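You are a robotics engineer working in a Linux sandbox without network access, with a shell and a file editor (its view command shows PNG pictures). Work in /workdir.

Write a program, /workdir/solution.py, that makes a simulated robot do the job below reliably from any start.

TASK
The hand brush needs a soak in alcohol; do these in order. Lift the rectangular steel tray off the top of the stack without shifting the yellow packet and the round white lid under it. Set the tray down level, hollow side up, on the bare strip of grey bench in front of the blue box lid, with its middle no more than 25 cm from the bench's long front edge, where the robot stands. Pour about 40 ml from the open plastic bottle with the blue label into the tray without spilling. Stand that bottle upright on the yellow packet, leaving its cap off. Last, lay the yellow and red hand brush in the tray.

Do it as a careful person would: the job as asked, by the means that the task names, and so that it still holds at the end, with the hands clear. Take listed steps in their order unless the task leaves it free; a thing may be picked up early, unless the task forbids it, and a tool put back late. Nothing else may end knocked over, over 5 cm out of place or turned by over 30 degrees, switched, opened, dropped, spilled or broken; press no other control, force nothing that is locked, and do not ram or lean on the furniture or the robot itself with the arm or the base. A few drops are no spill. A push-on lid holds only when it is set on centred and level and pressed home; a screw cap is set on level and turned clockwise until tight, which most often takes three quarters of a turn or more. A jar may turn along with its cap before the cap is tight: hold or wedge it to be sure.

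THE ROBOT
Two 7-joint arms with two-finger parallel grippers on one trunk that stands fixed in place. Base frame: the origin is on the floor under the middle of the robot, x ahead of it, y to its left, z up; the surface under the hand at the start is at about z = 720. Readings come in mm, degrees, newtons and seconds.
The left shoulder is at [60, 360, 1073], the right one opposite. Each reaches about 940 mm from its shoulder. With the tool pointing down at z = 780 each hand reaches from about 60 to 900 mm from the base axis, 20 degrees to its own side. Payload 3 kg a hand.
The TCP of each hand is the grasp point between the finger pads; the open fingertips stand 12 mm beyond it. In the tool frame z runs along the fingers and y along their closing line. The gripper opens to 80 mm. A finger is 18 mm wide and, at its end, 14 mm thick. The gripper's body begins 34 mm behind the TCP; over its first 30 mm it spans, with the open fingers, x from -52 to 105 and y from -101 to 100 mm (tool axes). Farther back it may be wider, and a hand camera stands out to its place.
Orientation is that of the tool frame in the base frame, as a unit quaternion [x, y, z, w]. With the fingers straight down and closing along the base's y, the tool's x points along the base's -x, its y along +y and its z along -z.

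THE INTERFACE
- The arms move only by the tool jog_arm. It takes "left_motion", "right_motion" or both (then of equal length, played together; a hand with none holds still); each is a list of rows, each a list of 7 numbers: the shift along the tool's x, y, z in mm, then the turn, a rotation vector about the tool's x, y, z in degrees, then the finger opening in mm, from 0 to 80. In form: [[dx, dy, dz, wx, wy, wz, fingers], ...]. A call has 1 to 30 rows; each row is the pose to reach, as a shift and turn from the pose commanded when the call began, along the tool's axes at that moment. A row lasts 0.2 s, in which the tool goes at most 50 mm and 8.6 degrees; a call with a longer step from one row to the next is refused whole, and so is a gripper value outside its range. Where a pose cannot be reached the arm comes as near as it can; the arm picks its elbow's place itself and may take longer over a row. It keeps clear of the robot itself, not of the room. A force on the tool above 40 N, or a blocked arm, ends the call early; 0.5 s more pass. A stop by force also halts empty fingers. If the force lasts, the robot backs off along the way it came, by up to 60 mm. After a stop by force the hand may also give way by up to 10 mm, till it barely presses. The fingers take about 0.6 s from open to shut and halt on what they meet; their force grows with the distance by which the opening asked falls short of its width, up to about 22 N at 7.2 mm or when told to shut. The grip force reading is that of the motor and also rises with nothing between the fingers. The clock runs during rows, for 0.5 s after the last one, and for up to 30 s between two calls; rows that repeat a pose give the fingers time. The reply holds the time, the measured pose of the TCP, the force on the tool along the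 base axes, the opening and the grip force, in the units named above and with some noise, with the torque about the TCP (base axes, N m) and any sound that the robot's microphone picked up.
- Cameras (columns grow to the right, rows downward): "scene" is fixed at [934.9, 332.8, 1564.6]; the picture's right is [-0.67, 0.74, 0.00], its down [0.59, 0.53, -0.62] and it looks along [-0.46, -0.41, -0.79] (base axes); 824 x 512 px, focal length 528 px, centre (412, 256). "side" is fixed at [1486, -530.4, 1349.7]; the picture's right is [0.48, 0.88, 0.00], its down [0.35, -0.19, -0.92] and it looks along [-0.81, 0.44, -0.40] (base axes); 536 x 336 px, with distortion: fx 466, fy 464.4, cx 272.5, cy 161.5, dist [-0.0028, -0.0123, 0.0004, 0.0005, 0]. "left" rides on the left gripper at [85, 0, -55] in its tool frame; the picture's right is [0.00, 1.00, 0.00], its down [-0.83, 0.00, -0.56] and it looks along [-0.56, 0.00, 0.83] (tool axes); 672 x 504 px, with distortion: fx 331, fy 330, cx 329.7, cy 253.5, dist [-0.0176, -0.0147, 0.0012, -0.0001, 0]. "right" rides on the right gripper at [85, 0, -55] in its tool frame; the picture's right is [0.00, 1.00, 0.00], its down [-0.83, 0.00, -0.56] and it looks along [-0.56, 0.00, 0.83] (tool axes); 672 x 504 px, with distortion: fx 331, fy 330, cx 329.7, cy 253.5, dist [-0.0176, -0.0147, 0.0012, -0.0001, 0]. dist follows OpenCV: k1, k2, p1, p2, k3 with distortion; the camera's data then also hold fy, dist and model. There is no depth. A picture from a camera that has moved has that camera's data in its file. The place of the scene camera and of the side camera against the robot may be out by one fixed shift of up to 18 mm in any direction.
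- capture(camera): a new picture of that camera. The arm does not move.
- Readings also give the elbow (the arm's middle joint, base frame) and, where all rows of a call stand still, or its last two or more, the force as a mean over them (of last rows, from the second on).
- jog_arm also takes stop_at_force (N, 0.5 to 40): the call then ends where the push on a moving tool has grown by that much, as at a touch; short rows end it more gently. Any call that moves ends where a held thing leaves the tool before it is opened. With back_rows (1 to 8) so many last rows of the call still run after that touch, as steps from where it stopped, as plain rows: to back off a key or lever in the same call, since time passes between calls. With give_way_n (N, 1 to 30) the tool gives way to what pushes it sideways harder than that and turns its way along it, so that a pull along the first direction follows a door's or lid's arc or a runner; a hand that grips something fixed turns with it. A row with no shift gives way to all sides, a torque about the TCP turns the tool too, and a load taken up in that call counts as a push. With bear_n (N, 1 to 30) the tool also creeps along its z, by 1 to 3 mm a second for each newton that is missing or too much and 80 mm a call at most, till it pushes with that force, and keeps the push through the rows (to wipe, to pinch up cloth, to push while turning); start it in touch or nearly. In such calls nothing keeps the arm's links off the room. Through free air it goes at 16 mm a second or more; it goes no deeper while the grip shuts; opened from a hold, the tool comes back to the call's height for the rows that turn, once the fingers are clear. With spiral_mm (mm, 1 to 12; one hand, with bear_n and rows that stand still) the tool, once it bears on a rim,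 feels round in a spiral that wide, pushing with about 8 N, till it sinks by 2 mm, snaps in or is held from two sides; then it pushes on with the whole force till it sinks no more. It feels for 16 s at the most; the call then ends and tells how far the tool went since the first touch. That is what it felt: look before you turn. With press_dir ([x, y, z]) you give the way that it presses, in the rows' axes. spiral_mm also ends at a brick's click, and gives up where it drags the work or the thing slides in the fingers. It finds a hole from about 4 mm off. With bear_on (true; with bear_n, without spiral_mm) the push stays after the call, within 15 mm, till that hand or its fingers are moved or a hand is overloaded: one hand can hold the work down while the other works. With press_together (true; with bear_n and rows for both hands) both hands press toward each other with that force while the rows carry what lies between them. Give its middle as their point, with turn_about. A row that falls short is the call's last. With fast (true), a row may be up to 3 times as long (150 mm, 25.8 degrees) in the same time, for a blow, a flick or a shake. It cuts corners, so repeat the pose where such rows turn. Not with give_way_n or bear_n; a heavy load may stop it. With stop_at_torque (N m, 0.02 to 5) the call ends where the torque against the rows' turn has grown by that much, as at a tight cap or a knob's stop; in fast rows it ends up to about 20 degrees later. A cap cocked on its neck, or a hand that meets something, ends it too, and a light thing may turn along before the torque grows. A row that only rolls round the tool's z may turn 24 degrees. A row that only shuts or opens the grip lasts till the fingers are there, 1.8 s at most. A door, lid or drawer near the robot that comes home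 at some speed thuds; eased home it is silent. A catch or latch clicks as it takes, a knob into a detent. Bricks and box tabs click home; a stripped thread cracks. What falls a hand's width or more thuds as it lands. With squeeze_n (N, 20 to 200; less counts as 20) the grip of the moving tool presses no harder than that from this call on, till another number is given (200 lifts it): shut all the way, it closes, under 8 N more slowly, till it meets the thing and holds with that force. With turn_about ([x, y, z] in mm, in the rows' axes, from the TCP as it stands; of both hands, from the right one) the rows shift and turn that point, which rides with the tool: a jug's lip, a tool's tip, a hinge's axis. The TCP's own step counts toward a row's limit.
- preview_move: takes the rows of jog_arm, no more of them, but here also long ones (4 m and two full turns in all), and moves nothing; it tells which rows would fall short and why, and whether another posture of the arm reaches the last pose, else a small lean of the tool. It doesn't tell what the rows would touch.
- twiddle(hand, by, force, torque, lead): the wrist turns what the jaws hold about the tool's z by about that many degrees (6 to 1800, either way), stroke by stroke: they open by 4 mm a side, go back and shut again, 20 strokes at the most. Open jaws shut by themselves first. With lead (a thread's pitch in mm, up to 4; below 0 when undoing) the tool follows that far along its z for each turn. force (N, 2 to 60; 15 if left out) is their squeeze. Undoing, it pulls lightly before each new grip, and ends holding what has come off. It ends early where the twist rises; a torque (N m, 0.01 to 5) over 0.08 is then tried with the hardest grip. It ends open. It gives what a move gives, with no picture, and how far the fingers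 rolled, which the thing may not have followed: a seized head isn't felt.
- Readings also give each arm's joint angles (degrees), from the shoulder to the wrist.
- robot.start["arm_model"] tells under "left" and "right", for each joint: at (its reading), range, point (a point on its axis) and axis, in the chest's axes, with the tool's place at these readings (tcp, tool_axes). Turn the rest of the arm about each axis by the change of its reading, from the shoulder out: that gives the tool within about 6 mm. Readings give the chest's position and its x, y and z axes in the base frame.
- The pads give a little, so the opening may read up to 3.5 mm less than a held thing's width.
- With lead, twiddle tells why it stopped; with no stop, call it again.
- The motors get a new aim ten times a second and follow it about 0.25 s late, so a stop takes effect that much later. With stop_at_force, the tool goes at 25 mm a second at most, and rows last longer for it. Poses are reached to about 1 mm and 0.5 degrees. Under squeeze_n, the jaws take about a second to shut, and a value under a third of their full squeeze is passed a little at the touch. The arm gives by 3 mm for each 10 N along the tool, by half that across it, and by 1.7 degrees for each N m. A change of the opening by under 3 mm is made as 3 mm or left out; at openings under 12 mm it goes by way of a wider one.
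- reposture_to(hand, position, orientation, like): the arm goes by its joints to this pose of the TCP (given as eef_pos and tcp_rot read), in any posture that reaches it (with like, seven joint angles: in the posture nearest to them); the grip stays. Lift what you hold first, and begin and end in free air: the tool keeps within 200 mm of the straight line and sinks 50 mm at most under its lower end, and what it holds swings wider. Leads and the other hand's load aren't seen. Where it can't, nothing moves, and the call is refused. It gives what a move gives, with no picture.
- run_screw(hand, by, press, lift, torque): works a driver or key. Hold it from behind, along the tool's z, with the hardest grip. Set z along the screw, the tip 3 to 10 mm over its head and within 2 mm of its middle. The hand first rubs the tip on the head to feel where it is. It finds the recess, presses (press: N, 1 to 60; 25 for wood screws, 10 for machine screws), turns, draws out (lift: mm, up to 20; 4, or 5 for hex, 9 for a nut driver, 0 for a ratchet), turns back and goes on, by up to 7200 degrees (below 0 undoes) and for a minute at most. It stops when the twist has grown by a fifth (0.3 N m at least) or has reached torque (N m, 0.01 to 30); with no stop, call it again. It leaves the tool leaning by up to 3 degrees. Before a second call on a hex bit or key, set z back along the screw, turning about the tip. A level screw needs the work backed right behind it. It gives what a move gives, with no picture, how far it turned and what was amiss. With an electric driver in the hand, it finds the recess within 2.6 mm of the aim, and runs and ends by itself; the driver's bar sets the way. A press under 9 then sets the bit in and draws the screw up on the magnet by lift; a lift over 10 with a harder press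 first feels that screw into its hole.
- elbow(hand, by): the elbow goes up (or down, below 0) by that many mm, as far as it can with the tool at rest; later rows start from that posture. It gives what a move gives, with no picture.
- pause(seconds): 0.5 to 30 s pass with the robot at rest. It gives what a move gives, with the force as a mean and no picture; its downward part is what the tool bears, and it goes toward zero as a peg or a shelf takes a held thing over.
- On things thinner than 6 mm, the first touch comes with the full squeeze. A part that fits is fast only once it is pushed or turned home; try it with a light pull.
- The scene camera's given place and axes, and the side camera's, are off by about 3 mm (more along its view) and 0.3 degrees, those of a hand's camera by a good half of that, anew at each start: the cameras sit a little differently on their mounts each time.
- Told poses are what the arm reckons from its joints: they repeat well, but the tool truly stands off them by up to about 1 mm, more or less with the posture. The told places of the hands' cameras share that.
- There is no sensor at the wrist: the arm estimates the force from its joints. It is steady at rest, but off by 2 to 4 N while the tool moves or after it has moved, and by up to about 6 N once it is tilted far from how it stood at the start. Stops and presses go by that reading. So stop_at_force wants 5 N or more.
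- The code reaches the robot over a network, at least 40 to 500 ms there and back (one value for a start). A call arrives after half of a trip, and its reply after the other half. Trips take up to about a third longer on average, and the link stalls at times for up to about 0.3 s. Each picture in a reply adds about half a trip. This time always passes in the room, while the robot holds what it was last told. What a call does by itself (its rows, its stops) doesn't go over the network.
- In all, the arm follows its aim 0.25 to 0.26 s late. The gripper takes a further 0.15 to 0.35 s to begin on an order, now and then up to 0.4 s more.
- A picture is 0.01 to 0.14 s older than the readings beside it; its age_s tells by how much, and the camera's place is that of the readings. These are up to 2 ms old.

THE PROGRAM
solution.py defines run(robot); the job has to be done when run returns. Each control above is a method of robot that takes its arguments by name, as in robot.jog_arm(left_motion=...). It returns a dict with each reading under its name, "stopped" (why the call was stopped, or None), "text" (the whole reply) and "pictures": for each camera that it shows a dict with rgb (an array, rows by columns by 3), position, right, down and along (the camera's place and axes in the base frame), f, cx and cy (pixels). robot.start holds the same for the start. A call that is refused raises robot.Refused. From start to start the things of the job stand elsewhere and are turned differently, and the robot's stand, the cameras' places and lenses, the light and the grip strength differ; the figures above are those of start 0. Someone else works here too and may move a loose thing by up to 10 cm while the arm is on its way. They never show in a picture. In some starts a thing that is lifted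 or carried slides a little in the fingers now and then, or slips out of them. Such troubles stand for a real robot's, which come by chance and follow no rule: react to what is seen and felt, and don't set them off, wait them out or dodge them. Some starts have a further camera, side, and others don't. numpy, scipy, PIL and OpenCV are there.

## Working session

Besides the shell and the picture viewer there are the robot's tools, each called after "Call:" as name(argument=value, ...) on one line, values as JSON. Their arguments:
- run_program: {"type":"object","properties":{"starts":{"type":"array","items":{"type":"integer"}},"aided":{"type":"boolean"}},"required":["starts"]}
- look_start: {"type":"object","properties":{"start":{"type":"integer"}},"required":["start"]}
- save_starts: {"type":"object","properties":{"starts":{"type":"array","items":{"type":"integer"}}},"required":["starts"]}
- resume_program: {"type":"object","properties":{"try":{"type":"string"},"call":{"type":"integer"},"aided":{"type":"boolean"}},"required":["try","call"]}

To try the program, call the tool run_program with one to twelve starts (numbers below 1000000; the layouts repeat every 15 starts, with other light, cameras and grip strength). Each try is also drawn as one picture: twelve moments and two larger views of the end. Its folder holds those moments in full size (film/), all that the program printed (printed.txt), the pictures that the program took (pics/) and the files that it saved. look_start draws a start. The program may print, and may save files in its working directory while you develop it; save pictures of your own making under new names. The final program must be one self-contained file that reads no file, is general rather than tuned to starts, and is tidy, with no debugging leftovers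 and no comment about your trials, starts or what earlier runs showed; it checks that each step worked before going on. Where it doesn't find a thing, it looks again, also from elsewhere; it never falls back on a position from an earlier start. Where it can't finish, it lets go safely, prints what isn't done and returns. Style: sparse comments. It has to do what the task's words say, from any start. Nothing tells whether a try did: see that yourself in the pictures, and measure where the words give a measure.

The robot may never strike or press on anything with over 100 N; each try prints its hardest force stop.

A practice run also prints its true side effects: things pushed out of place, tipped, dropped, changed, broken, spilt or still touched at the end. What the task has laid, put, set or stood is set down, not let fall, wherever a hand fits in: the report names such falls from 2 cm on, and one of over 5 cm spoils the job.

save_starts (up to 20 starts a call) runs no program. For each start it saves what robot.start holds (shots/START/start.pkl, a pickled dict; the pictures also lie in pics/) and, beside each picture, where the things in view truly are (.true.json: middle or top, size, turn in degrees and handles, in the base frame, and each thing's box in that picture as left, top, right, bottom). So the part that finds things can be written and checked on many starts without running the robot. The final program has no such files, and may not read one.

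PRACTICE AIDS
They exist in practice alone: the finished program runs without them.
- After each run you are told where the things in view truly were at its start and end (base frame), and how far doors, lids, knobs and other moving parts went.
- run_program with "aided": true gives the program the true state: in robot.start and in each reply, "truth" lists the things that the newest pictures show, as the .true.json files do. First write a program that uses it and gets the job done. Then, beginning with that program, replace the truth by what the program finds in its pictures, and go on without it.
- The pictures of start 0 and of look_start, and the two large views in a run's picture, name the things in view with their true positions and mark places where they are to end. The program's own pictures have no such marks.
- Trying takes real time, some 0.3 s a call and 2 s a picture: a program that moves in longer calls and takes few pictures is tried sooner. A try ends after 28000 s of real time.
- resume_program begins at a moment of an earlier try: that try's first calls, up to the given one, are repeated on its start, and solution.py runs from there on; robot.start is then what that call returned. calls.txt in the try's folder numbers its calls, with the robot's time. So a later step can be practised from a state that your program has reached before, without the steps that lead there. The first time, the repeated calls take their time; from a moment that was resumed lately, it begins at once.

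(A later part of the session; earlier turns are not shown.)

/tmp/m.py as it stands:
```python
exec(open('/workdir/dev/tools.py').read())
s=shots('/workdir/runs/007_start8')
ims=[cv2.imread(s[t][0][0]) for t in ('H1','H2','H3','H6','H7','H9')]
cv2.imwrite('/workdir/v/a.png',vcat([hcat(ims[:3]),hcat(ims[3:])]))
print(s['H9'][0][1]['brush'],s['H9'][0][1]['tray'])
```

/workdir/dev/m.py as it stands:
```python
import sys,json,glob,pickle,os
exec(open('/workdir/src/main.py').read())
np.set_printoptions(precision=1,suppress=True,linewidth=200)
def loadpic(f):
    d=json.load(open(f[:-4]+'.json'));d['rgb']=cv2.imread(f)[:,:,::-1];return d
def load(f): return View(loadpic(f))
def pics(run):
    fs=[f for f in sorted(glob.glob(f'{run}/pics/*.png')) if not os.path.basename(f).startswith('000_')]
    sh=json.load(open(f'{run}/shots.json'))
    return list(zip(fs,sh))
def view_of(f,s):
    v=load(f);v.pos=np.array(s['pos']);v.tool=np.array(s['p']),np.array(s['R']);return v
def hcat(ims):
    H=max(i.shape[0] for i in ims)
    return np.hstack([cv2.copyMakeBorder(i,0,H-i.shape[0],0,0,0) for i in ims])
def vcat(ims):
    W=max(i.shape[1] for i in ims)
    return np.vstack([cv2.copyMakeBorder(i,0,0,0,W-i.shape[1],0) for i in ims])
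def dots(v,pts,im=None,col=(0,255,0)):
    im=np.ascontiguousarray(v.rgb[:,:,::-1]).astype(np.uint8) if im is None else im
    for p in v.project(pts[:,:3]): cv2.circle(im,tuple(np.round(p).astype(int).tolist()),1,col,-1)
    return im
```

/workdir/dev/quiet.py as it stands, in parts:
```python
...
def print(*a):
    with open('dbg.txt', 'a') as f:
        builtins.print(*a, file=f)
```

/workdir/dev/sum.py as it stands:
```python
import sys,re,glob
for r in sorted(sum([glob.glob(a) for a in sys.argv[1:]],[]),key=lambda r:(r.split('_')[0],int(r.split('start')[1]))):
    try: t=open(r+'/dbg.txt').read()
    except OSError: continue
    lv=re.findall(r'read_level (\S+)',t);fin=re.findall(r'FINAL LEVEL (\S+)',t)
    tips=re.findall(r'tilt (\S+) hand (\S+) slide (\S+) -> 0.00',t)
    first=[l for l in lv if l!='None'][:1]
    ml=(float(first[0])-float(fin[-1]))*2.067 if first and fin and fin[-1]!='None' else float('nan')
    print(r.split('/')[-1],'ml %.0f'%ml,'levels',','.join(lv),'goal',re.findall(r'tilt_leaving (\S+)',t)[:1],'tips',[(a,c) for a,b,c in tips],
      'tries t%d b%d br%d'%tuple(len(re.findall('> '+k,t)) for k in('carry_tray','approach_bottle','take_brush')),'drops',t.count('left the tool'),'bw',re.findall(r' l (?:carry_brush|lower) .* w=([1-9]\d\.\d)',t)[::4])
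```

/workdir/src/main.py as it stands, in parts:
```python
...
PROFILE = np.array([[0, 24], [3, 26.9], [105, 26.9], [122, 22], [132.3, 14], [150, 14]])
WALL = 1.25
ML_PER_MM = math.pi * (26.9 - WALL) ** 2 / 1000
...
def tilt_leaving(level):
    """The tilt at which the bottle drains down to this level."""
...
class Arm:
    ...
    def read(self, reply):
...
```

Call:
run_program(starts=[54,55,56,57,58,59,60,61,62,63,64,65])

```text
start 54: the program ran to its end; ended at 154 s after 113 calls; force stops 0; side effects: none; picture: runs/028_start54/film.png
truly, at the start (base frame, mm): steel dish for used swabs middle [430.0, 50.0, 771.0], turned -90.0 degrees; bench front top [428.0, 220.0, 720.0], turned -90.0 degrees; alcohol refill bottle middle [387.0, -306.0, 795.0], turned 5.0 degrees; yellow taped packet middle [430.0, 50.0, 747.0], turned -90.0 degrees; yellow hand brush middle [870.0, 112.0, 732.0], turned -73.0 degrees; blue screw cap middle [550.0, -200.0, 728.0], turned -90.0 degrees; white pail lid middle [430.0, 50.0, 726.0], turned -90.0 degrees; black right sandal middle [766.0, 309.0, 760.0], turned 136.0 degrees; pale blue toothbrush middle [765.0, 141.0, 727.0], turned 95.0 degrees
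truly, at the end (base frame, mm): steel dish for used swabs middle [457.0, 264.0, 729.0], turned -90.0 degrees; bench front top [428.0, 220.0, 720.0], turned -90.0 degrees; alcohol refill bottle middle [427.0, 47.0, 837.0], turned 15.0 degrees; yellow taped packet middle [430.0, 50.0, 747.0], turned -90.0 degrees; yellow hand brush middle [456.0, 286.0, 738.0], turned -90.0 degrees; blue screw cap middle [550.0, -200.0, 728.0], turned -90.0 degrees; cream brush cup middle [660.0, -520.0, 768.0], turned -90.0 degrees; black right sandal middle [766.0, 309.0, 760.0], turned 136.0 degrees
truly, parts that move: steel pump dish slides from 0 (shut) to 6 (open) mm: -0 at the start, -0 to -0 on the way, -0 at the end
Poured about 38 ml.
All steps are done.

start 55: the program ran to its end; ended at 149 s after 113 calls; force stops 0; side effects: none; picture: runs/028_start55/film.png
truly, at the start (base frame, mm): steel dish for used swabs middle [380.0, 0.0, 771.0], turned -90.0 degrees; bench front top [378.0, 170.0, 720.0], turned -90.0 degrees; alcohol refill bottle middle [469.0, -382.0, 795.0], turned -85.0 degrees; yellow taped packet middle [380.0, 0.0, 747.0], turned -90.0 degrees; yellow hand brush middle [820.0, 62.0, 732.0], turned -73.0 degrees; white pail lid middle [380.0, 0.0, 726.0], turned -90.0 degrees; black right sandal middle [716.0, 259.0, 760.0], turned 136.0 degrees; blue screw cap middle [500.0, -250.0, 728.0], turned -90.0 degrees; pale blue toothbrush middle [715.0, 91.0, 727.0], turned 95.0 degrees
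truly, at the end (base frame, mm): steel dish for used swabs middle [404.0, 215.0, 729.0], turned -90.0 degrees; bench front top [378.0, 170.0, 720.0], turned -90.0 degrees; alcohol refill bottle middle [378.0, -2.0, 837.0], turned -48.0 degrees; yellow taped packet middle [380.0, 0.0, 747.0], turned -90.0 degrees; yellow hand brush middle [404.0, 241.0, 738.0], turned -91.0 degrees; blue screw cap middle [500.0, -250.0, 728.0], turned -90.0 degrees; cream brush cup middle [610.0, -570.0, 768.0], turned -90.0 degrees; black right sandal middle [716.0, 259.0, 760.0], turned 136.0 degrees
truly, parts that move: steel pump dish slides from 0 (shut) to 6 (open) mm: -0 at the start, -0 to -0 on the way, -0 at the end
Poured about 38 ml.
All steps are done.

start 56: the program ran to its end; ended at 173 s after 110 calls; force stops 0; side effects: none; picture: runs/028_start56/film.png
truly, at the start (base frame, mm): steel dish for used swabs middle [380.0, 0.0, 771.0], turned -90.0 degrees; bench front top [378.0, 170.0, 720.0], turned -90.0 degrees; alcohol refill bottle middle [287.0, -350.0, 795.0], turned 156.0 degrees; yellow taped packet middle [380.0, 0.0, 747.0], turned -90.0 degrees; yellow hand brush middle [820.0, 62.0, 732.0], turned -73.0 degrees; black right sandal middle [716.0, 259.0, 760.0], turned 136.0 degrees; blue screw cap middle [500.0, -250.0, 728.0], turned -90.0 degrees; pale blue toothbrush middle [715.0, 91.0, 727.0], turned 95.0 degrees; white pail lid middle [380.0, 0.0, 726.0], turned -90.0 degrees; white wipe middle [775.0, -91.0, 750.0], its own corners [[769.0, -13.0, 747.0], [708.0, -155.0, 721.0], [822.0, -179.0, 720.0], [794.0, -19.0, 744.0]], 58% lying open; cream brush cup middle [610.0, -570.0, 768.0], turned -90.0 degrees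; yellow tape roll middle [780.0, -48.0, 735.0], turned -50.0 degrees
truly, at the end (base frame, mm): steel dish for used swabs middle [407.0, 213.0, 729.0], turned -90.0 degrees; bench front top [378.0, 170.0, 720.0], turned -90.0 degrees; alcohol refill bottle middle [377.0, -4.0, 837.0], turned 161.0 degrees; yellow taped packet middle [380.0, 0.0, 747.0], turned -90.0 degrees; yellow hand brush middle [406.0, 236.0, 738.0], turned -90.0 degrees; blue screw cap middle [500.0, -250.0, 728.0], turned -90.0 degrees; cream brush cup middle [610.0, -570.0, 768.0], turned -90.0 degrees; black right sandal middle [716.0, 259.0, 760.0], turned 136.0 degrees
truly, parts that move: steel pump dish slides from 0 (shut) to 6 (open) mm: -0 at the start, -0 to -0 on the way, -0 at the end
Poured about 36 ml.
All steps are done.

start 57: the program ran to its end; ended at 154 s after 110 calls; force stops 0; side effects: none; picture: runs/028_start57/film.png
truly, at the start (base frame, mm): steel dish for used swabs middle [380.0, -50.0, 771.0], turned -90.0 degrees; bench front top [378.0, 120.0, 720.0], turned -90.0 degrees; alcohol refill bottle middle [348.0, -279.0, 795.0], turned 98.0 degrees; yellow taped packet middle [380.0, -50.0, 747.0], turned -90.0 degrees; yellow hand brush middle [820.0, 12.0, 732.0], turned -73.0 degrees; blue screw cap middle [500.0, -300.0, 728.0], turned -90.0 degrees; black right sandal middle [716.0, 210.0, 760.0], turned 136.0 degrees; pale blue toothbrush middle [715.0, 41.0, 727.0], turned 95.0 degrees; white pail lid middle [380.0, -50.0, 726.0], turned -90.0 degrees; white wipe middle [775.0, -141.0, 750.0], its own corners [[770.0, -63.0, 747.0], [708.0, -205.0, 721.0], [822.0, -229.0, 720.0], [794.0, -69.0, 744.0]], 58%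 lying open; yellow tape roll middle [780.0, -98.0, 735.0], turned -50.0 degrees
truly, at the end (base frame, mm): steel dish for used swabs middle [407.0, 164.0, 729.0], turned -90.0 degrees; bench front top [378.0, 120.0, 720.0], turned -90.0 degrees; alcohol refill bottle middle [380.0, -51.0, 837.0], turned 110.0 degrees; yellow taped packet middle [380.0, -50.0, 747.0], turned -90.0 degrees; yellow hand brush middle [406.0, 186.0, 738.0], turned -91.0 degrees; blue screw cap middle [500.0, -300.0, 728.0], turned -90.0 degrees; cream brush cup middle [610.0, -620.0, 768.0], turned -90.0 degrees; white pail lid middle [380.0, -50.0, 726.0], turned -90.0 degrees
truly, parts that move: steel pump dish slides from 0 (shut) to 6 (open) mm: -0 at the start, -0 to -0 on the way, -0 at the end
Poured about 41 ml.
All steps are done.

start 58: the program ran to its end; ended at 167 s after 124 calls; force stops 0; side effects: none; picture: runs/028_start58/film.png
truly, at the start (base frame, mm): steel dish for used swabs middle [380.0, 0.0, 771.0], turned -90.0 degrees; bench front top [378.0, 170.0, 720.0], turned -90.0 degrees; alcohol refill bottle middle [346.0, -385.0, 795.0], turned -36.0 degrees; yellow taped packet middle [380.0, 0.0, 747.0], turned -90.0 degrees; yellow hand brush middle [820.0, 62.0, 732.0], turned -73.0 degrees; black right sandal middle [716.0, 260.0, 760.0], turned 136.0 degrees; pale blue toothbrush middle [715.0, 91.0, 727.0], turned 95.0 degrees; blue screw cap middle [500.0, -250.0, 728.0], turned -90.0 degrees; white wipe middle [775.0, -91.0, 750.0], its own corners [[770.0, -13.0, 747.0], [708.0, -155.0, 721.0], [822.0, -179.0, 720.0], [794.0, -19.0, 744.0]], 58% lying open; white pail lid middle [380.0, 0.0, 726.0], turned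 -90.0 degrees; cream brush cup middle [610.0, -570.0, 768.0], turned -90.0 degrees; steel pump dish middle [930.0, 242.0, 815.0], slid to -0.0 (shut 0.0, open 6.0)
truly, at the end (base frame, mm): steel dish for used swabs middle [405.0, 213.0, 729.0], turned -90.0 degrees; bench front top [378.0, 170.0, 720.0], turned -90.0 degrees; alcohol refill bottle middle [376.0, -4.0, 837.0], turned -19.0 degrees; yellow taped packet middle [380.0, 0.0, 747.0], turned -90.0 degrees; yellow hand brush middle [404.0, 236.0, 738.0], turned -91.0 degrees; blue screw cap middle [500.0, -250.0, 728.0], turned -90.0 degrees; cream brush cup middle [610.0, -570.0, 768.0], turned -90.0 degrees; black right sandal middle [716.0, 260.0, 760.0], turned 136.0 degrees
truly, parts that move: steel pump dish slides from 0 (shut) to 6 (open) mm: -0 at the start, -0 to -0 on the way, -0 at the end
Poured about 37 ml.
All steps are done.

start 59: the program ran to its end; ended at 146 s after 110 calls; force stops 0; side effects: none; picture: runs/028_start59/film.png
truly, at the start (base frame, mm): steel dish for used swabs middle [380.0, 50.0, 771.0], turned -90.0 degrees; bench front top [378.0, 220.0, 720.0], turned -90.0 degrees; alcohol refill bottle middle [456.0, -298.0, 795.0], turned 76.0 degrees; yellow taped packet middle [380.0, 50.0, 747.0], turned -90.0 degrees; yellow hand brush middle [820.0, 112.0, 732.0], turned -73.0 degrees; black right sandal middle [716.0, 309.0, 760.0], turned 136.0 degrees; blue screw cap middle [500.0, -200.0, 728.0], turned -90.0 degrees; pale blue toothbrush middle [715.0, 141.0, 727.0], turned 95.0 degrees; white pail lid middle [380.0, 50.0, 726.0], turned -90.0 degrees; white wipe middle [775.0, -41.0, 750.0], its own corners [[770.0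, 37.0, 747.0], [708.0, -105.0, 721.0], [822.0, -129.0, 720.0], [794.0, 31.0, 744.0]], 58% lying open
truly, at the end (base frame, mm): steel dish for used swabs middle [404.0, 264.0, 729.0], turned -90.0 degrees; bench front top [378.0, 220.0, 720.0], turned -90.0 degrees; alcohol refill bottle middle [379.0, 48.0, 837.0], turned 109.0 degrees; yellow taped packet middle [380.0, 50.0, 747.0], turned -90.0 degrees; yellow hand brush middle [401.0, 285.0, 738.0], turned -91.0 degrees; blue screw cap middle [500.0, -200.0, 728.0], turned -90.0 degrees; cream brush cup middle [610.0, -520.0, 768.0], turned -90.0 degrees; black right sandal middle [716.0, 309.0, 760.0], turned 136.0 degrees
truly, parts that move: steel pump dish slides from 0 (shut) to 6 (open) mm: -0 at the start, -0 to -0 on the way, -0 at the end
Poured about 40 ml.
All steps are done.

start 60: the program ran to its end; ended at 198 s after 110 calls; force stops 0; side effects: none; picture: runs/028_start60/film.png
truly, at the start (base frame, mm): steel dish for used swabs middle [380.0, 0.0, 771.0], turned -90.0 degrees; bench front top [378.0, 170.0, 720.0], turned -90.0 degrees; alcohol refill bottle middle [275.0, -195.0, 795.0], turned 88.0 degrees; yellow taped packet middle [380.0, 0.0, 747.0], turned -90.0 degrees; yellow hand brush middle [820.0, 62.0, 732.0], turned -73.0 degrees; blue screw cap middle [500.0, -250.0, 728.0], turned -90.0 degrees; black right sandal middle [716.0, 259.0, 760.0], turned 136.0 degrees; pale blue toothbrush middle [715.0, 91.0, 727.0], turned 95.0 degrees; white wipe middle [775.0, -91.0, 750.0], its own corners [[769.0, -13.0, 747.0], [708.0, -155.0, 721.0], [822.0, -179.0, 720.0], [794.0, -19.0, 744.0]], 58% lying open; white pail lid middle [380.0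, 0.0, 726.0], turned -90.0 degrees
truly, at the end (base frame, mm): steel dish for used swabs middle [406.0, 214.0, 729.0], turned -90.0 degrees; bench front top [378.0, 170.0, 720.0], turned -90.0 degrees; alcohol refill bottle middle [376.0, -2.0, 837.0], turned 89.0 degrees; yellow taped packet middle [380.0, 0.0, 747.0], turned -90.0 degrees; yellow hand brush middle [405.0, 237.0, 738.0], turned -90.0 degrees; blue screw cap middle [500.0, -250.0, 728.0], turned -90.0 degrees; cream brush cup middle [610.0, -570.0, 768.0], turned -90.0 degrees; black right sandal middle [716.0, 259.0, 760.0], turned 136.0 degrees
truly, parts that move: steel pump dish slides from 0 (shut) to 6 (open) mm: -0 at the start, -0 to -0 on the way, -0 at the end
Poured about 40 ml.
All steps are done.

start 61: the program ran to its end; ended at 196 s after 110 calls; force stops 0; side effects: none; picture: runs/028_start61/film.png
truly, at the start (base frame, mm): steel dish for used swabs middle [430.0, 50.0, 771.0], turned -90.0 degrees; bench front top [428.0, 220.0, 720.0], turned -90.0 degrees; alcohol refill bottle middle [386.0, -75.0, 795.0], turned -88.0 degrees; yellow taped packet middle [430.0, 50.0, 747.0], turned -90.0 degrees; yellow hand brush middle [870.0, 112.0, 732.0], turned -73.0 degrees; blue screw cap middle [550.0, -200.0, 728.0], turned -90.0 degrees; white pail lid middle [430.0, 50.0, 726.0], turned -90.0 degrees
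truly, at the end (base frame, mm): steel dish for used swabs middle [454.0, 265.0, 729.0], turned -89.0 degrees; bench front top [428.0, 220.0, 720.0], turned -90.0 degrees; alcohol refill bottle middle [427.0, 46.0, 837.0], turned -78.0 degrees; yellow taped packet middle [430.0, 50.0, 747.0], turned -90.0 degrees; yellow hand brush middle [452.0, 289.0, 738.0], turned -90.0 degrees; blue screw cap middle [550.0, -200.0, 728.0], turned -90.0 degrees; cream brush cup middle [660.0, -520.0, 768.0], turned -90.0 degrees; black right sandal middle [766.0, 309.0, 760.0], turned 136.0 degrees
truly, parts that move: steel pump dish slides from 0 (shut) to 6 (open) mm: -0 at the start, -0 to -0 on the way, -0 at the end
Poured about 38 ml.
All steps are done.

start 62: the program ran to its end; ended at 191 s after 110 calls; force stops 0; side effects: none; picture: runs/028_start62/film.png
truly, at the start (base frame, mm): steel dish for used swabs middle [430.0, 50.0, 771.0], turned -90.0 degrees; bench front top [428.0, 220.0, 720.0], turned -90.0 degrees; alcohol refill bottle middle [393.0, -254.0, 795.0], turned 8.0 degrees; yellow taped packet middle [430.0, 50.0, 747.0], turned -90.0 degrees; yellow hand brush middle [870.0, 112.0, 732.0], turned -73.0 degrees; blue screw cap middle [550.0, -200.0, 728.0], turned -90.0 degrees; black right sandal middle [766.0, 309.0, 760.0], turned 136.0 degrees; white pail lid middle [430.0, 50.0, 726.0], turned -90.0 degrees; white wipe middle [825.0, -41.0, 750.0], its own corners [[820.0, 37.0, 747.0], [758.0, -105.0, 721.0], [872.0, -129.0, 720.0], [844.0, 31.0, 744.0]], 58% lying open
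truly, at the end (base frame, mm): steel dish for used swabs middle [454.0, 264.0, 729.0], turned -90.0 degrees; bench front top [428.0, 220.0, 720.0], turned -90.0 degrees; alcohol refill bottle middle [432.0, 49.0, 837.0], turned 20.0 degrees; yellow taped packet middle [430.0, 50.0, 747.0], turned -90.0 degrees; yellow hand brush middle [454.0, 288.0, 738.0], turned -90.0 degrees; blue screw cap middle [550.0, -200.0, 728.0], turned -90.0 degrees; cream brush cup middle [660.0, -520.0, 768.0], turned -90.0 degrees; black right sandal middle [766.0, 309.0, 760.0], turned 136.0 degrees
truly, parts that move: steel pump dish slides from 0 (shut) to 6 (open) mm: -0 at the start, -0 to -0 on the way, -0 at the end
Poured about 44 ml.
All steps are done.

start 63: the program ran to its end; ended at 155 s after 111 calls; force stops 0; side effects: none; picture: runs/028_start63/film.png
truly, at the start (base frame, mm): steel dish for used swabs middle [380.0, 0.0, 771.0], turned -90.0 degrees; bench front top [378.0, 170.0, 720.0], turned -90.0 degrees; alcohol refill bottle middle [483.0, -346.0, 795.0], turned -1.0 degrees; yellow taped packet middle [380.0, 0.0, 747.0], turned -90.0 degrees; yellow hand brush middle [820.0, 62.0, 732.0], turned -73.0 degrees; blue screw cap middle [500.0, -250.0, 728.0], turned -90.0 degrees; white wipe middle [775.0, -91.0, 750.0], its own corners [[769.0, -13.0, 747.0], [708.0, -155.0, 721.0], [822.0, -179.0, 720.0], [794.0, -19.0, 744.0]], 58% lying open; black right sandal middle [716.0, 259.0, 760.0], turned 136.0 degrees; white pail lid middle [380.0, 0.0, 726.0], turned -90.0 degrees; yellow tape roll middle [780.0, -48.0, 735.0], turned -50.0 degrees
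truly, at the end (base frame, mm): steel dish for used swabs middle [404.0, 214.0, 729.0], turned -90.0 degrees; bench front top [378.0, 170.0, 720.0], turned -90.0 degrees; alcohol refill bottle middle [380.0, -3.0, 837.0], turned 37.0 degrees; yellow taped packet middle [380.0, 0.0, 747.0], turned -90.0 degrees; yellow hand brush middle [404.0, 239.0, 738.0], turned -91.0 degrees; blue screw cap middle [500.0, -250.0, 728.0], turned -90.0 degrees; cream brush cup middle [610.0, -570.0, 768.0], turned -90.0 degrees; black right sandal middle [716.0, 259.0, 760.0], turned 136.0 degrees
truly, parts that move: steel pump dish slides from 0 (shut) to 6 (open) mm: -0 at the start, -0 to -0 on the way, -0 at the end
Poured about 36 ml.
All steps are done.

start 64: the program ran to its end; ended at 178 s after 110 calls; force stops 0; side effects: none; picture: runs/028_start64/film.png
truly, at the start (base frame, mm): steel dish for used swabs middle [380.0, 50.0, 771.0], turned -90.0 degrees; bench front top [378.0, 220.0, 720.0], turned -90.0 degrees; alcohol refill bottle middle [420.0, -232.0, 795.0], turned 78.0 degrees; yellow taped packet middle [380.0, 50.0, 747.0], turned -90.0 degrees; yellow hand brush middle [820.0, 112.0, 732.0], turned -73.0 degrees; blue screw cap middle [500.0, -200.0, 728.0], turned -90.0 degrees; black right sandal middle [716.0, 309.0, 760.0], turned 136.0 degrees; white wipe middle [775.0, -41.0, 750.0], its own corners [[770.0, 37.0, 747.0], [708.0, -105.0, 721.0], [822.0, -129.0, 720.0], [794.0, 31.0, 744.0]], 58% lying open; white pail lid middle [380.0, 50.0, 726.0], turned -90.0 degrees; pale blue toothbrush middle [715.0, 141.0, 727.0], turned 95.0 degrees; yellow tape roll middle [780.0, 2.0, 735.0], turned -50.0 degrees
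truly, at the end (base frame, mm): steel dish for used swabs middle [406.0, 262.0, 729.0], turned -90.0 degrees; bench front top [378.0, 220.0, 720.0], turned -90.0 degrees; alcohol refill bottle middle [378.0, 48.0, 837.0], turned 103.0 degrees; yellow taped packet middle [380.0, 50.0, 747.0], turned -90.0 degrees; yellow hand brush middle [406.0, 285.0, 738.0], turned -91.0 degrees; blue screw cap middle [500.0, -200.0, 728.0], turned -90.0 degrees; cream brush cup middle [610.0, -520.0, 768.0], turned -90.0 degrees; black right sandal middle [716.0, 309.0, 760.0], turned 136.0 degrees
truly, parts that move: steel pump dish slides from 0 (shut) to 6 (open) mm: -0 at the start, -0 to -0 on the way, -0 at the end
Poured about 44 ml.
All steps are done.

start 65: the program ran to its end; ended at 144 s after 112 calls; force stops 0; side effects: none; picture: runs/028_start65/film.png
truly, at the start (base frame, mm): steel dish for used swabs middle [380.0, 0.0, 771.0], turned -90.0 degrees; bench front top [378.0, 170.0, 720.0], turned -90.0 degrees; alcohol refill bottle middle [402.0, -351.0, 795.0], turned 105.0 degrees; yellow taped packet middle [380.0, 0.0, 747.0], turned -90.0 degrees; yellow hand brush middle [820.0, 62.0, 732.0], turned -73.0 degrees; blue screw cap middle [500.0, -250.0, 728.0], turned -90.0 degrees; black right sandal middle [716.0, 259.0, 760.0], turned 136.0 degrees; pale blue toothbrush middle [715.0, 91.0, 727.0], turned 95.0 degrees; white pail lid middle [380.0, 0.0, 726.0], turned -90.0 degrees; white wipe middle [775.0, -91.0, 750.0], its own corners [[769.0, -13.0, 747.0], [708.0, -155.0, 721.0], [822.0, -179.0, 720.0], [794.0, -19.0, 744.0]], 58% lying open; steel pump dish middle [930.0, 242.0, 815.0], slid to -0.0 (shut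 0.0, open 6.0)
truly, at the end (base frame, mm): steel dish for used swabs middle [406.0, 215.0, 729.0], turned -90.0 degrees; bench front top [378.0, 170.0, 720.0], turned -90.0 degrees; alcohol refill bottle middle [379.0, -6.0, 837.0], turned 125.0 degrees; yellow taped packet middle [380.0, 0.0, 747.0], turned -90.0 degrees; yellow hand brush middle [406.0, 238.0, 738.0], turned -91.0 degrees; blue screw cap middle [500.0, -250.0, 728.0], turned -90.0 degrees; cream brush cup middle [610.0, -570.0, 768.0], turned -90.0 degrees; black right sandal middle [716.0, 259.0, 760.0], turned 136.0 degrees
truly, parts that move: steel pump dish slides from 0 (shut) to 6 (open) mm: -0 at the start, -0 to -0 on the way, -0 at the end
Poured about 37 ml.
All steps are done.
```

```bash
cd /workdir; cp src/main.py src/main_v4.py; python3 dev/sum.py 'runs/028*' | cut -c1-200; for r in runs/028*; do echo -n "${r#*start}:"; grep 'snap check' $r/dbg.txt | awk '{gsub(/\)/,"",$NF); if(m==""||$NF<m)m=$NF} END{printf "%s ", m}'; grep 'snap approach_bottle' $r/dbg.txt | awk '{gsub(/\)/,"",$NF); if(m==""||$NF<m)m=$NF} END{printf "%s ", m}';  grep 'snap stand_bottle' $r/dbg.txt | awk '{gsub(/\)/,"",$NF); printf "%s | ", $NF}'; done
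```

```text
028_start54 ml 38 levels 56.50,38.25,38.25 goal ['88.03'] tips [('88.12', '-0.18')] tries t1 b1 br1 drops 0 bw ['29.0', '29.0']
028_start55 ml 36 levels 70.50,52.25,53.00 goal ['84.91'] tips [('84.86', '0.09')] tries t1 b1 br1 drops 0 bw ['29.3']
028_start56 ml 36 levels 67.00,49.50,49.75 goal ['85.68'] tips [('85.70', '-0.06')] tries t1 b1 br1 drops 0 bw ['29.2']
028_start57 ml 40 levels 66.00,46.25,46.50 goal ['85.90'] tips [('85.75', '0.19')] tries t1 b1 br1 drops 0 bw ['29.4']
028_start58 ml 35 levels 56.75,39.00,39.75 goal ['87.97'] tips [('88.02', '0.20')] tries t1 b1 br2 drops 1 bw ['29.2']
028_start59 ml 40 levels 65.25,45.75,46.00 goal ['86.06'] tips [('85.94', '0.16')] tries t1 b1 br1 drops 0 bw ['29.4']
028_start60 ml 40 levels 56.50,37.25,37.25 goal ['88.03'] tips [('88.01', '0.06')] tries t1 b1 br1 drops 0 bw ['29.2']
028_start61 ml 37 levels 60.50,42.25,42.50 goal ['87.12'] tips [('86.97', '0.13')] tries t1 b1 br1 drops 0 bw ['29.1']
028_start62 ml 43 levels 77.50,56.00,56.50 goal ['83.41'] tips [('83.29', '0.13')] tries t1 b1 br1 drops 0 bw ['28.9']
028_start63 ml 34 levels 64.00,46.75,47.75 goal ['86.34'] tips [('86.10', '0.17')] tries t1 b1 br1 drops 0 bw ['29.3']
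028_start64 ml 43 levels 76.00,54.50,55.00 goal ['83.73'] tips [('83.72', '0.16')] tries t1 b1 br1 drops 0 bw ['29.4']
028_start65 ml 36 levels 60.75,43.00,43.25 goal ['87.06'] tips [('86.94', '0.09')] tries t1 b1 br1 drops 0 bw ['29.6']
54:0.40 0.38 0.40 | 55:0.41 0.35 0.45 | 56:0.42 0.46 0.50 | 57:0.42 0.38 0.51 | 58:0.33 0.28 0.35 | 59:0.38 0.32 0.40 | 60:0.39 0.50 0.48 | 61:0.41 0.45 0.49 | 62:0.38 0.38 0.39 | 63:0.37 0.33 0.39 | 64:0.39 0.36 0.37 | 65:0.41 0.33 0.40 | 
```

```bash
cd /workdir; cat > dev/dose.py <<'E'
exec(open('/workdir/dev/m.py').read())
import re
D=[]
for r in sorted(glob.glob('runs/01[3-9]*')+glob.glob('runs/0[2-9]*')):
    try: t=open(r+'/dbg.txt').read()
    except OSError: continue
    m=re.search(r'tilt_leaving (\S+)(?:(?!tilt_leaving).)*?> drain True\n\s+tilt (\S+) hand (\S+) slide (\S+) -> 0.00.*?read_level (\S+)',t,re.S)
    if not m or m.group(5)=='None': continue
    goal,tilt,hand,slide,lv=map(float,m.groups())
    wanted=np.interp(-goal,[-tilt_leaving(l) for l in np.arange(25,75,1.)],np.arange(25,75,1.))
    fin=re.findall(r'FINAL LEVEL (\S+)',t)
    D.append((goal,tilt,slide,wanted,lv,float(fin[-1]) if fin and fin[-1]!='None' else np.nan,int(r.split('start')[1])))
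D=np.array(D);print(len(D))
pred=np.array([np.interp(-t,[-tilt_leaving(l) for l in np.arange(25,75,1.)],np.arange(25,75,1.)) for t in D[:,1]])
err=(D[:,3]-D[:,4])*ML_PER_MM
res=(pred-D[:,4])*ML_PER_MM
ok=np.abs(D[:,2])<1
print('all: err mean %.2f sd %.2f'%(err.mean(),err.std()),' unslid',ok.sum(),'mean %.2f sd %.2f'%(err[ok].mean(),err[ok].std()))
for name,cols in (('level',[D[:,3]-45]),('level+tilt',[D[:,3]-45,D[:,1]-D[:,0]]),('level+tilt+slide',[D[:,3]-45,D[:,1]-D[:,0],D[:,2]])):
    A=np.c_[np.ones(len(D)),np.array(cols).T][ok];c=np.linalg.lstsq(A,err[ok],rcond=None)[0];print(name,np.round(c,2).tolist(),'sd %.2f'%(err[ok]-A@c).std())
for d,e in sorted(zip(D.tolist(),err),key=lambda x:x[0][3]): print('%d:%.0f:%+.0f%s'%(d[6],d[3],e,'' if abs(d[2])<1 else '*'),end=' ')
print('\nfinal-inhand',np.nanmean(D[:,5]-D[:,4]),np.nanstd(D[:,5]-D[:,4]))
E
python3 dev/dose.py
```

```text
54
all: err mean -0.46 sd 3.96  unslid 46 mean -0.31 sd 3.76
level [-0.55, 0.27] sd 3.37
level+tilt [-0.67, 0.25, 3.89] sd 3.31
level+tilt+slide [-0.81, 0.26, 3.97, 1.52] sd 3.29
54:37:-2 60:37:-0 58:37:-3 30:38:+2 30:38:-1 30:38:-0 50:38:-4* 45:40:-5 22:41:-1 48:41:+0 61:41:-2 65:41:-3 22:42:-2 36:42:+2 32:42:-1 32:42:-1 31:43:+6 38:43:-2 38:43:+1 24:44:-7 27:44:-15 29:44:-2 24:45:+0 27:45:-1 63:45:-4 29:45:-3 29:45:+0 40:45:+1 37:45:+2 40:46:-3 59:46:+0 20:46:-10* 33:47:+0 57:47:+1 56:48:-4 43:48:-0 43:48:+4 49:48:-0* 21:49:+2 21:50:+0 26:51:+2 55:51:-2 39:52:+5* 44:53:-3* 47:54:+3* 35:55:+3* 46:55:-0 64:57:+4 23:57:+8 53:57:-0 62:58:+4 34:59:-5* 41:60:+7 41:60:+3 
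final-inhand 0.06481481481481481 2.3069867638695745
```

```bash
cd /workdir; for r in $(grep -c 'drain True' runs/*/dbg.txt | awk -F: '$2>1{print $1}'); do python3 dev/sum.py $(dirname $r) | cut -c1-210; done; python3 - <<'E'
exec(open('/workdir/dev/m.py').read())
print([(l,round(float(tilt_leaving(l)),2)) for l in (35,40,45,50,55,60,65)])
E
```

```text
013_start20 ml 43 levels 65.50,51.00,None,44.50 goal ['86.01'] tips [('85.94', '-2.89'), ('86.51', '-2.78')] tries t1 b1 br1 drops 0 bw ['29.3', '29.3']
013_start24 ml 47 levels 63.75,47.75,39.50,41.00 goal ['86.39'] tips [('86.59', '0.05'), ('87.04', '0.06')] tries t1 b1 br1 drops 0 bw ['29.2', '28.8']
013_start27 ml 51 levels 63.75,51.75,37.25,39.00 goal ['86.39'] tips [('86.57', '0.23'), ('87.78', '0.26')] tries t1 b1 br1 drops 0 bw ['29.6', '29.6']
[(35, 88.53), (40, 87.38), (45, 86.26), (50, 85.16), (55, 84.08), (60, 83.01), (65, 81.94)]
```

```bash
cd /workdir; sed -i "s/01\[3-9\]/01[4-9]/" dev/dose.py; python3 dev/dose.py | grep -v '^[0-9]*:'; python3 - <<'E'
exec(open('/workdir/dev/m.py').read())
# alternative: a fixed head of liquid above the lip instead of a fixed shift of the level
def tl(level,head):
    z = np.arange(1.5, 150, 0.25)
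    r = np.interp(z, *PROFILE.T) - WALL
    tilts = np.arange(100, 60, -0.5)
    depth = np.clip(((150 - z) / np.tan(np.radians(tilts[:, None])) - r[-1]+head) / r, -1, 1)
    ml = (r * r * (np.arcsin(depth) + depth * np.sqrt(1 - depth ** 2) + np.pi / 2)).sum(1) * 0.25e-3
    return np.interp(level, z[0] + ml / ML_PER_MM, tilts)
for l in (37,45,52,60): print(l,round(tilt_leaving(l),2),round(tl(l,1.3),2),round(tilt_leaving(1.12*l-5.5),2))
E
```

```text
47
all: err mean 0.20 sd 3.13  unslid 40 mean 0.25 sd 2.99
level [0.05, 0.25] sd 2.52
level+tilt [-0.03, 0.22, 8.14] sd 2.15
level+tilt+slide [-0.26, 0.22, 8.05, 2.67] sd 2.08
final-inhand 0.6382978723404256 0.5830233714848837
37 88.07 87.96 88.31
45 86.26 86.19 86.28
52 84.73 84.68 84.57
60 83.01 82.96 82.64
```

```bash
cd /workdir; ls; wc -l src/main.py; diff src/main.py src/main_v4.py && echo same; cat build.sh
```

```text
build.sh
dev
pics
runs
shots
solution.py
src
start0
v
1115 src/main.py
same
#!/bin/sh
cd /workdir
if [ "$1" = final ]; then cp src/main.py solution.py; else cat src/main.py src/debug.py $1 > solution.py; fi
python3 -m pyflakes src/main.py 2>/dev/null; python3 -c "import ast;ast.parse(open('solution.py').read())"
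```

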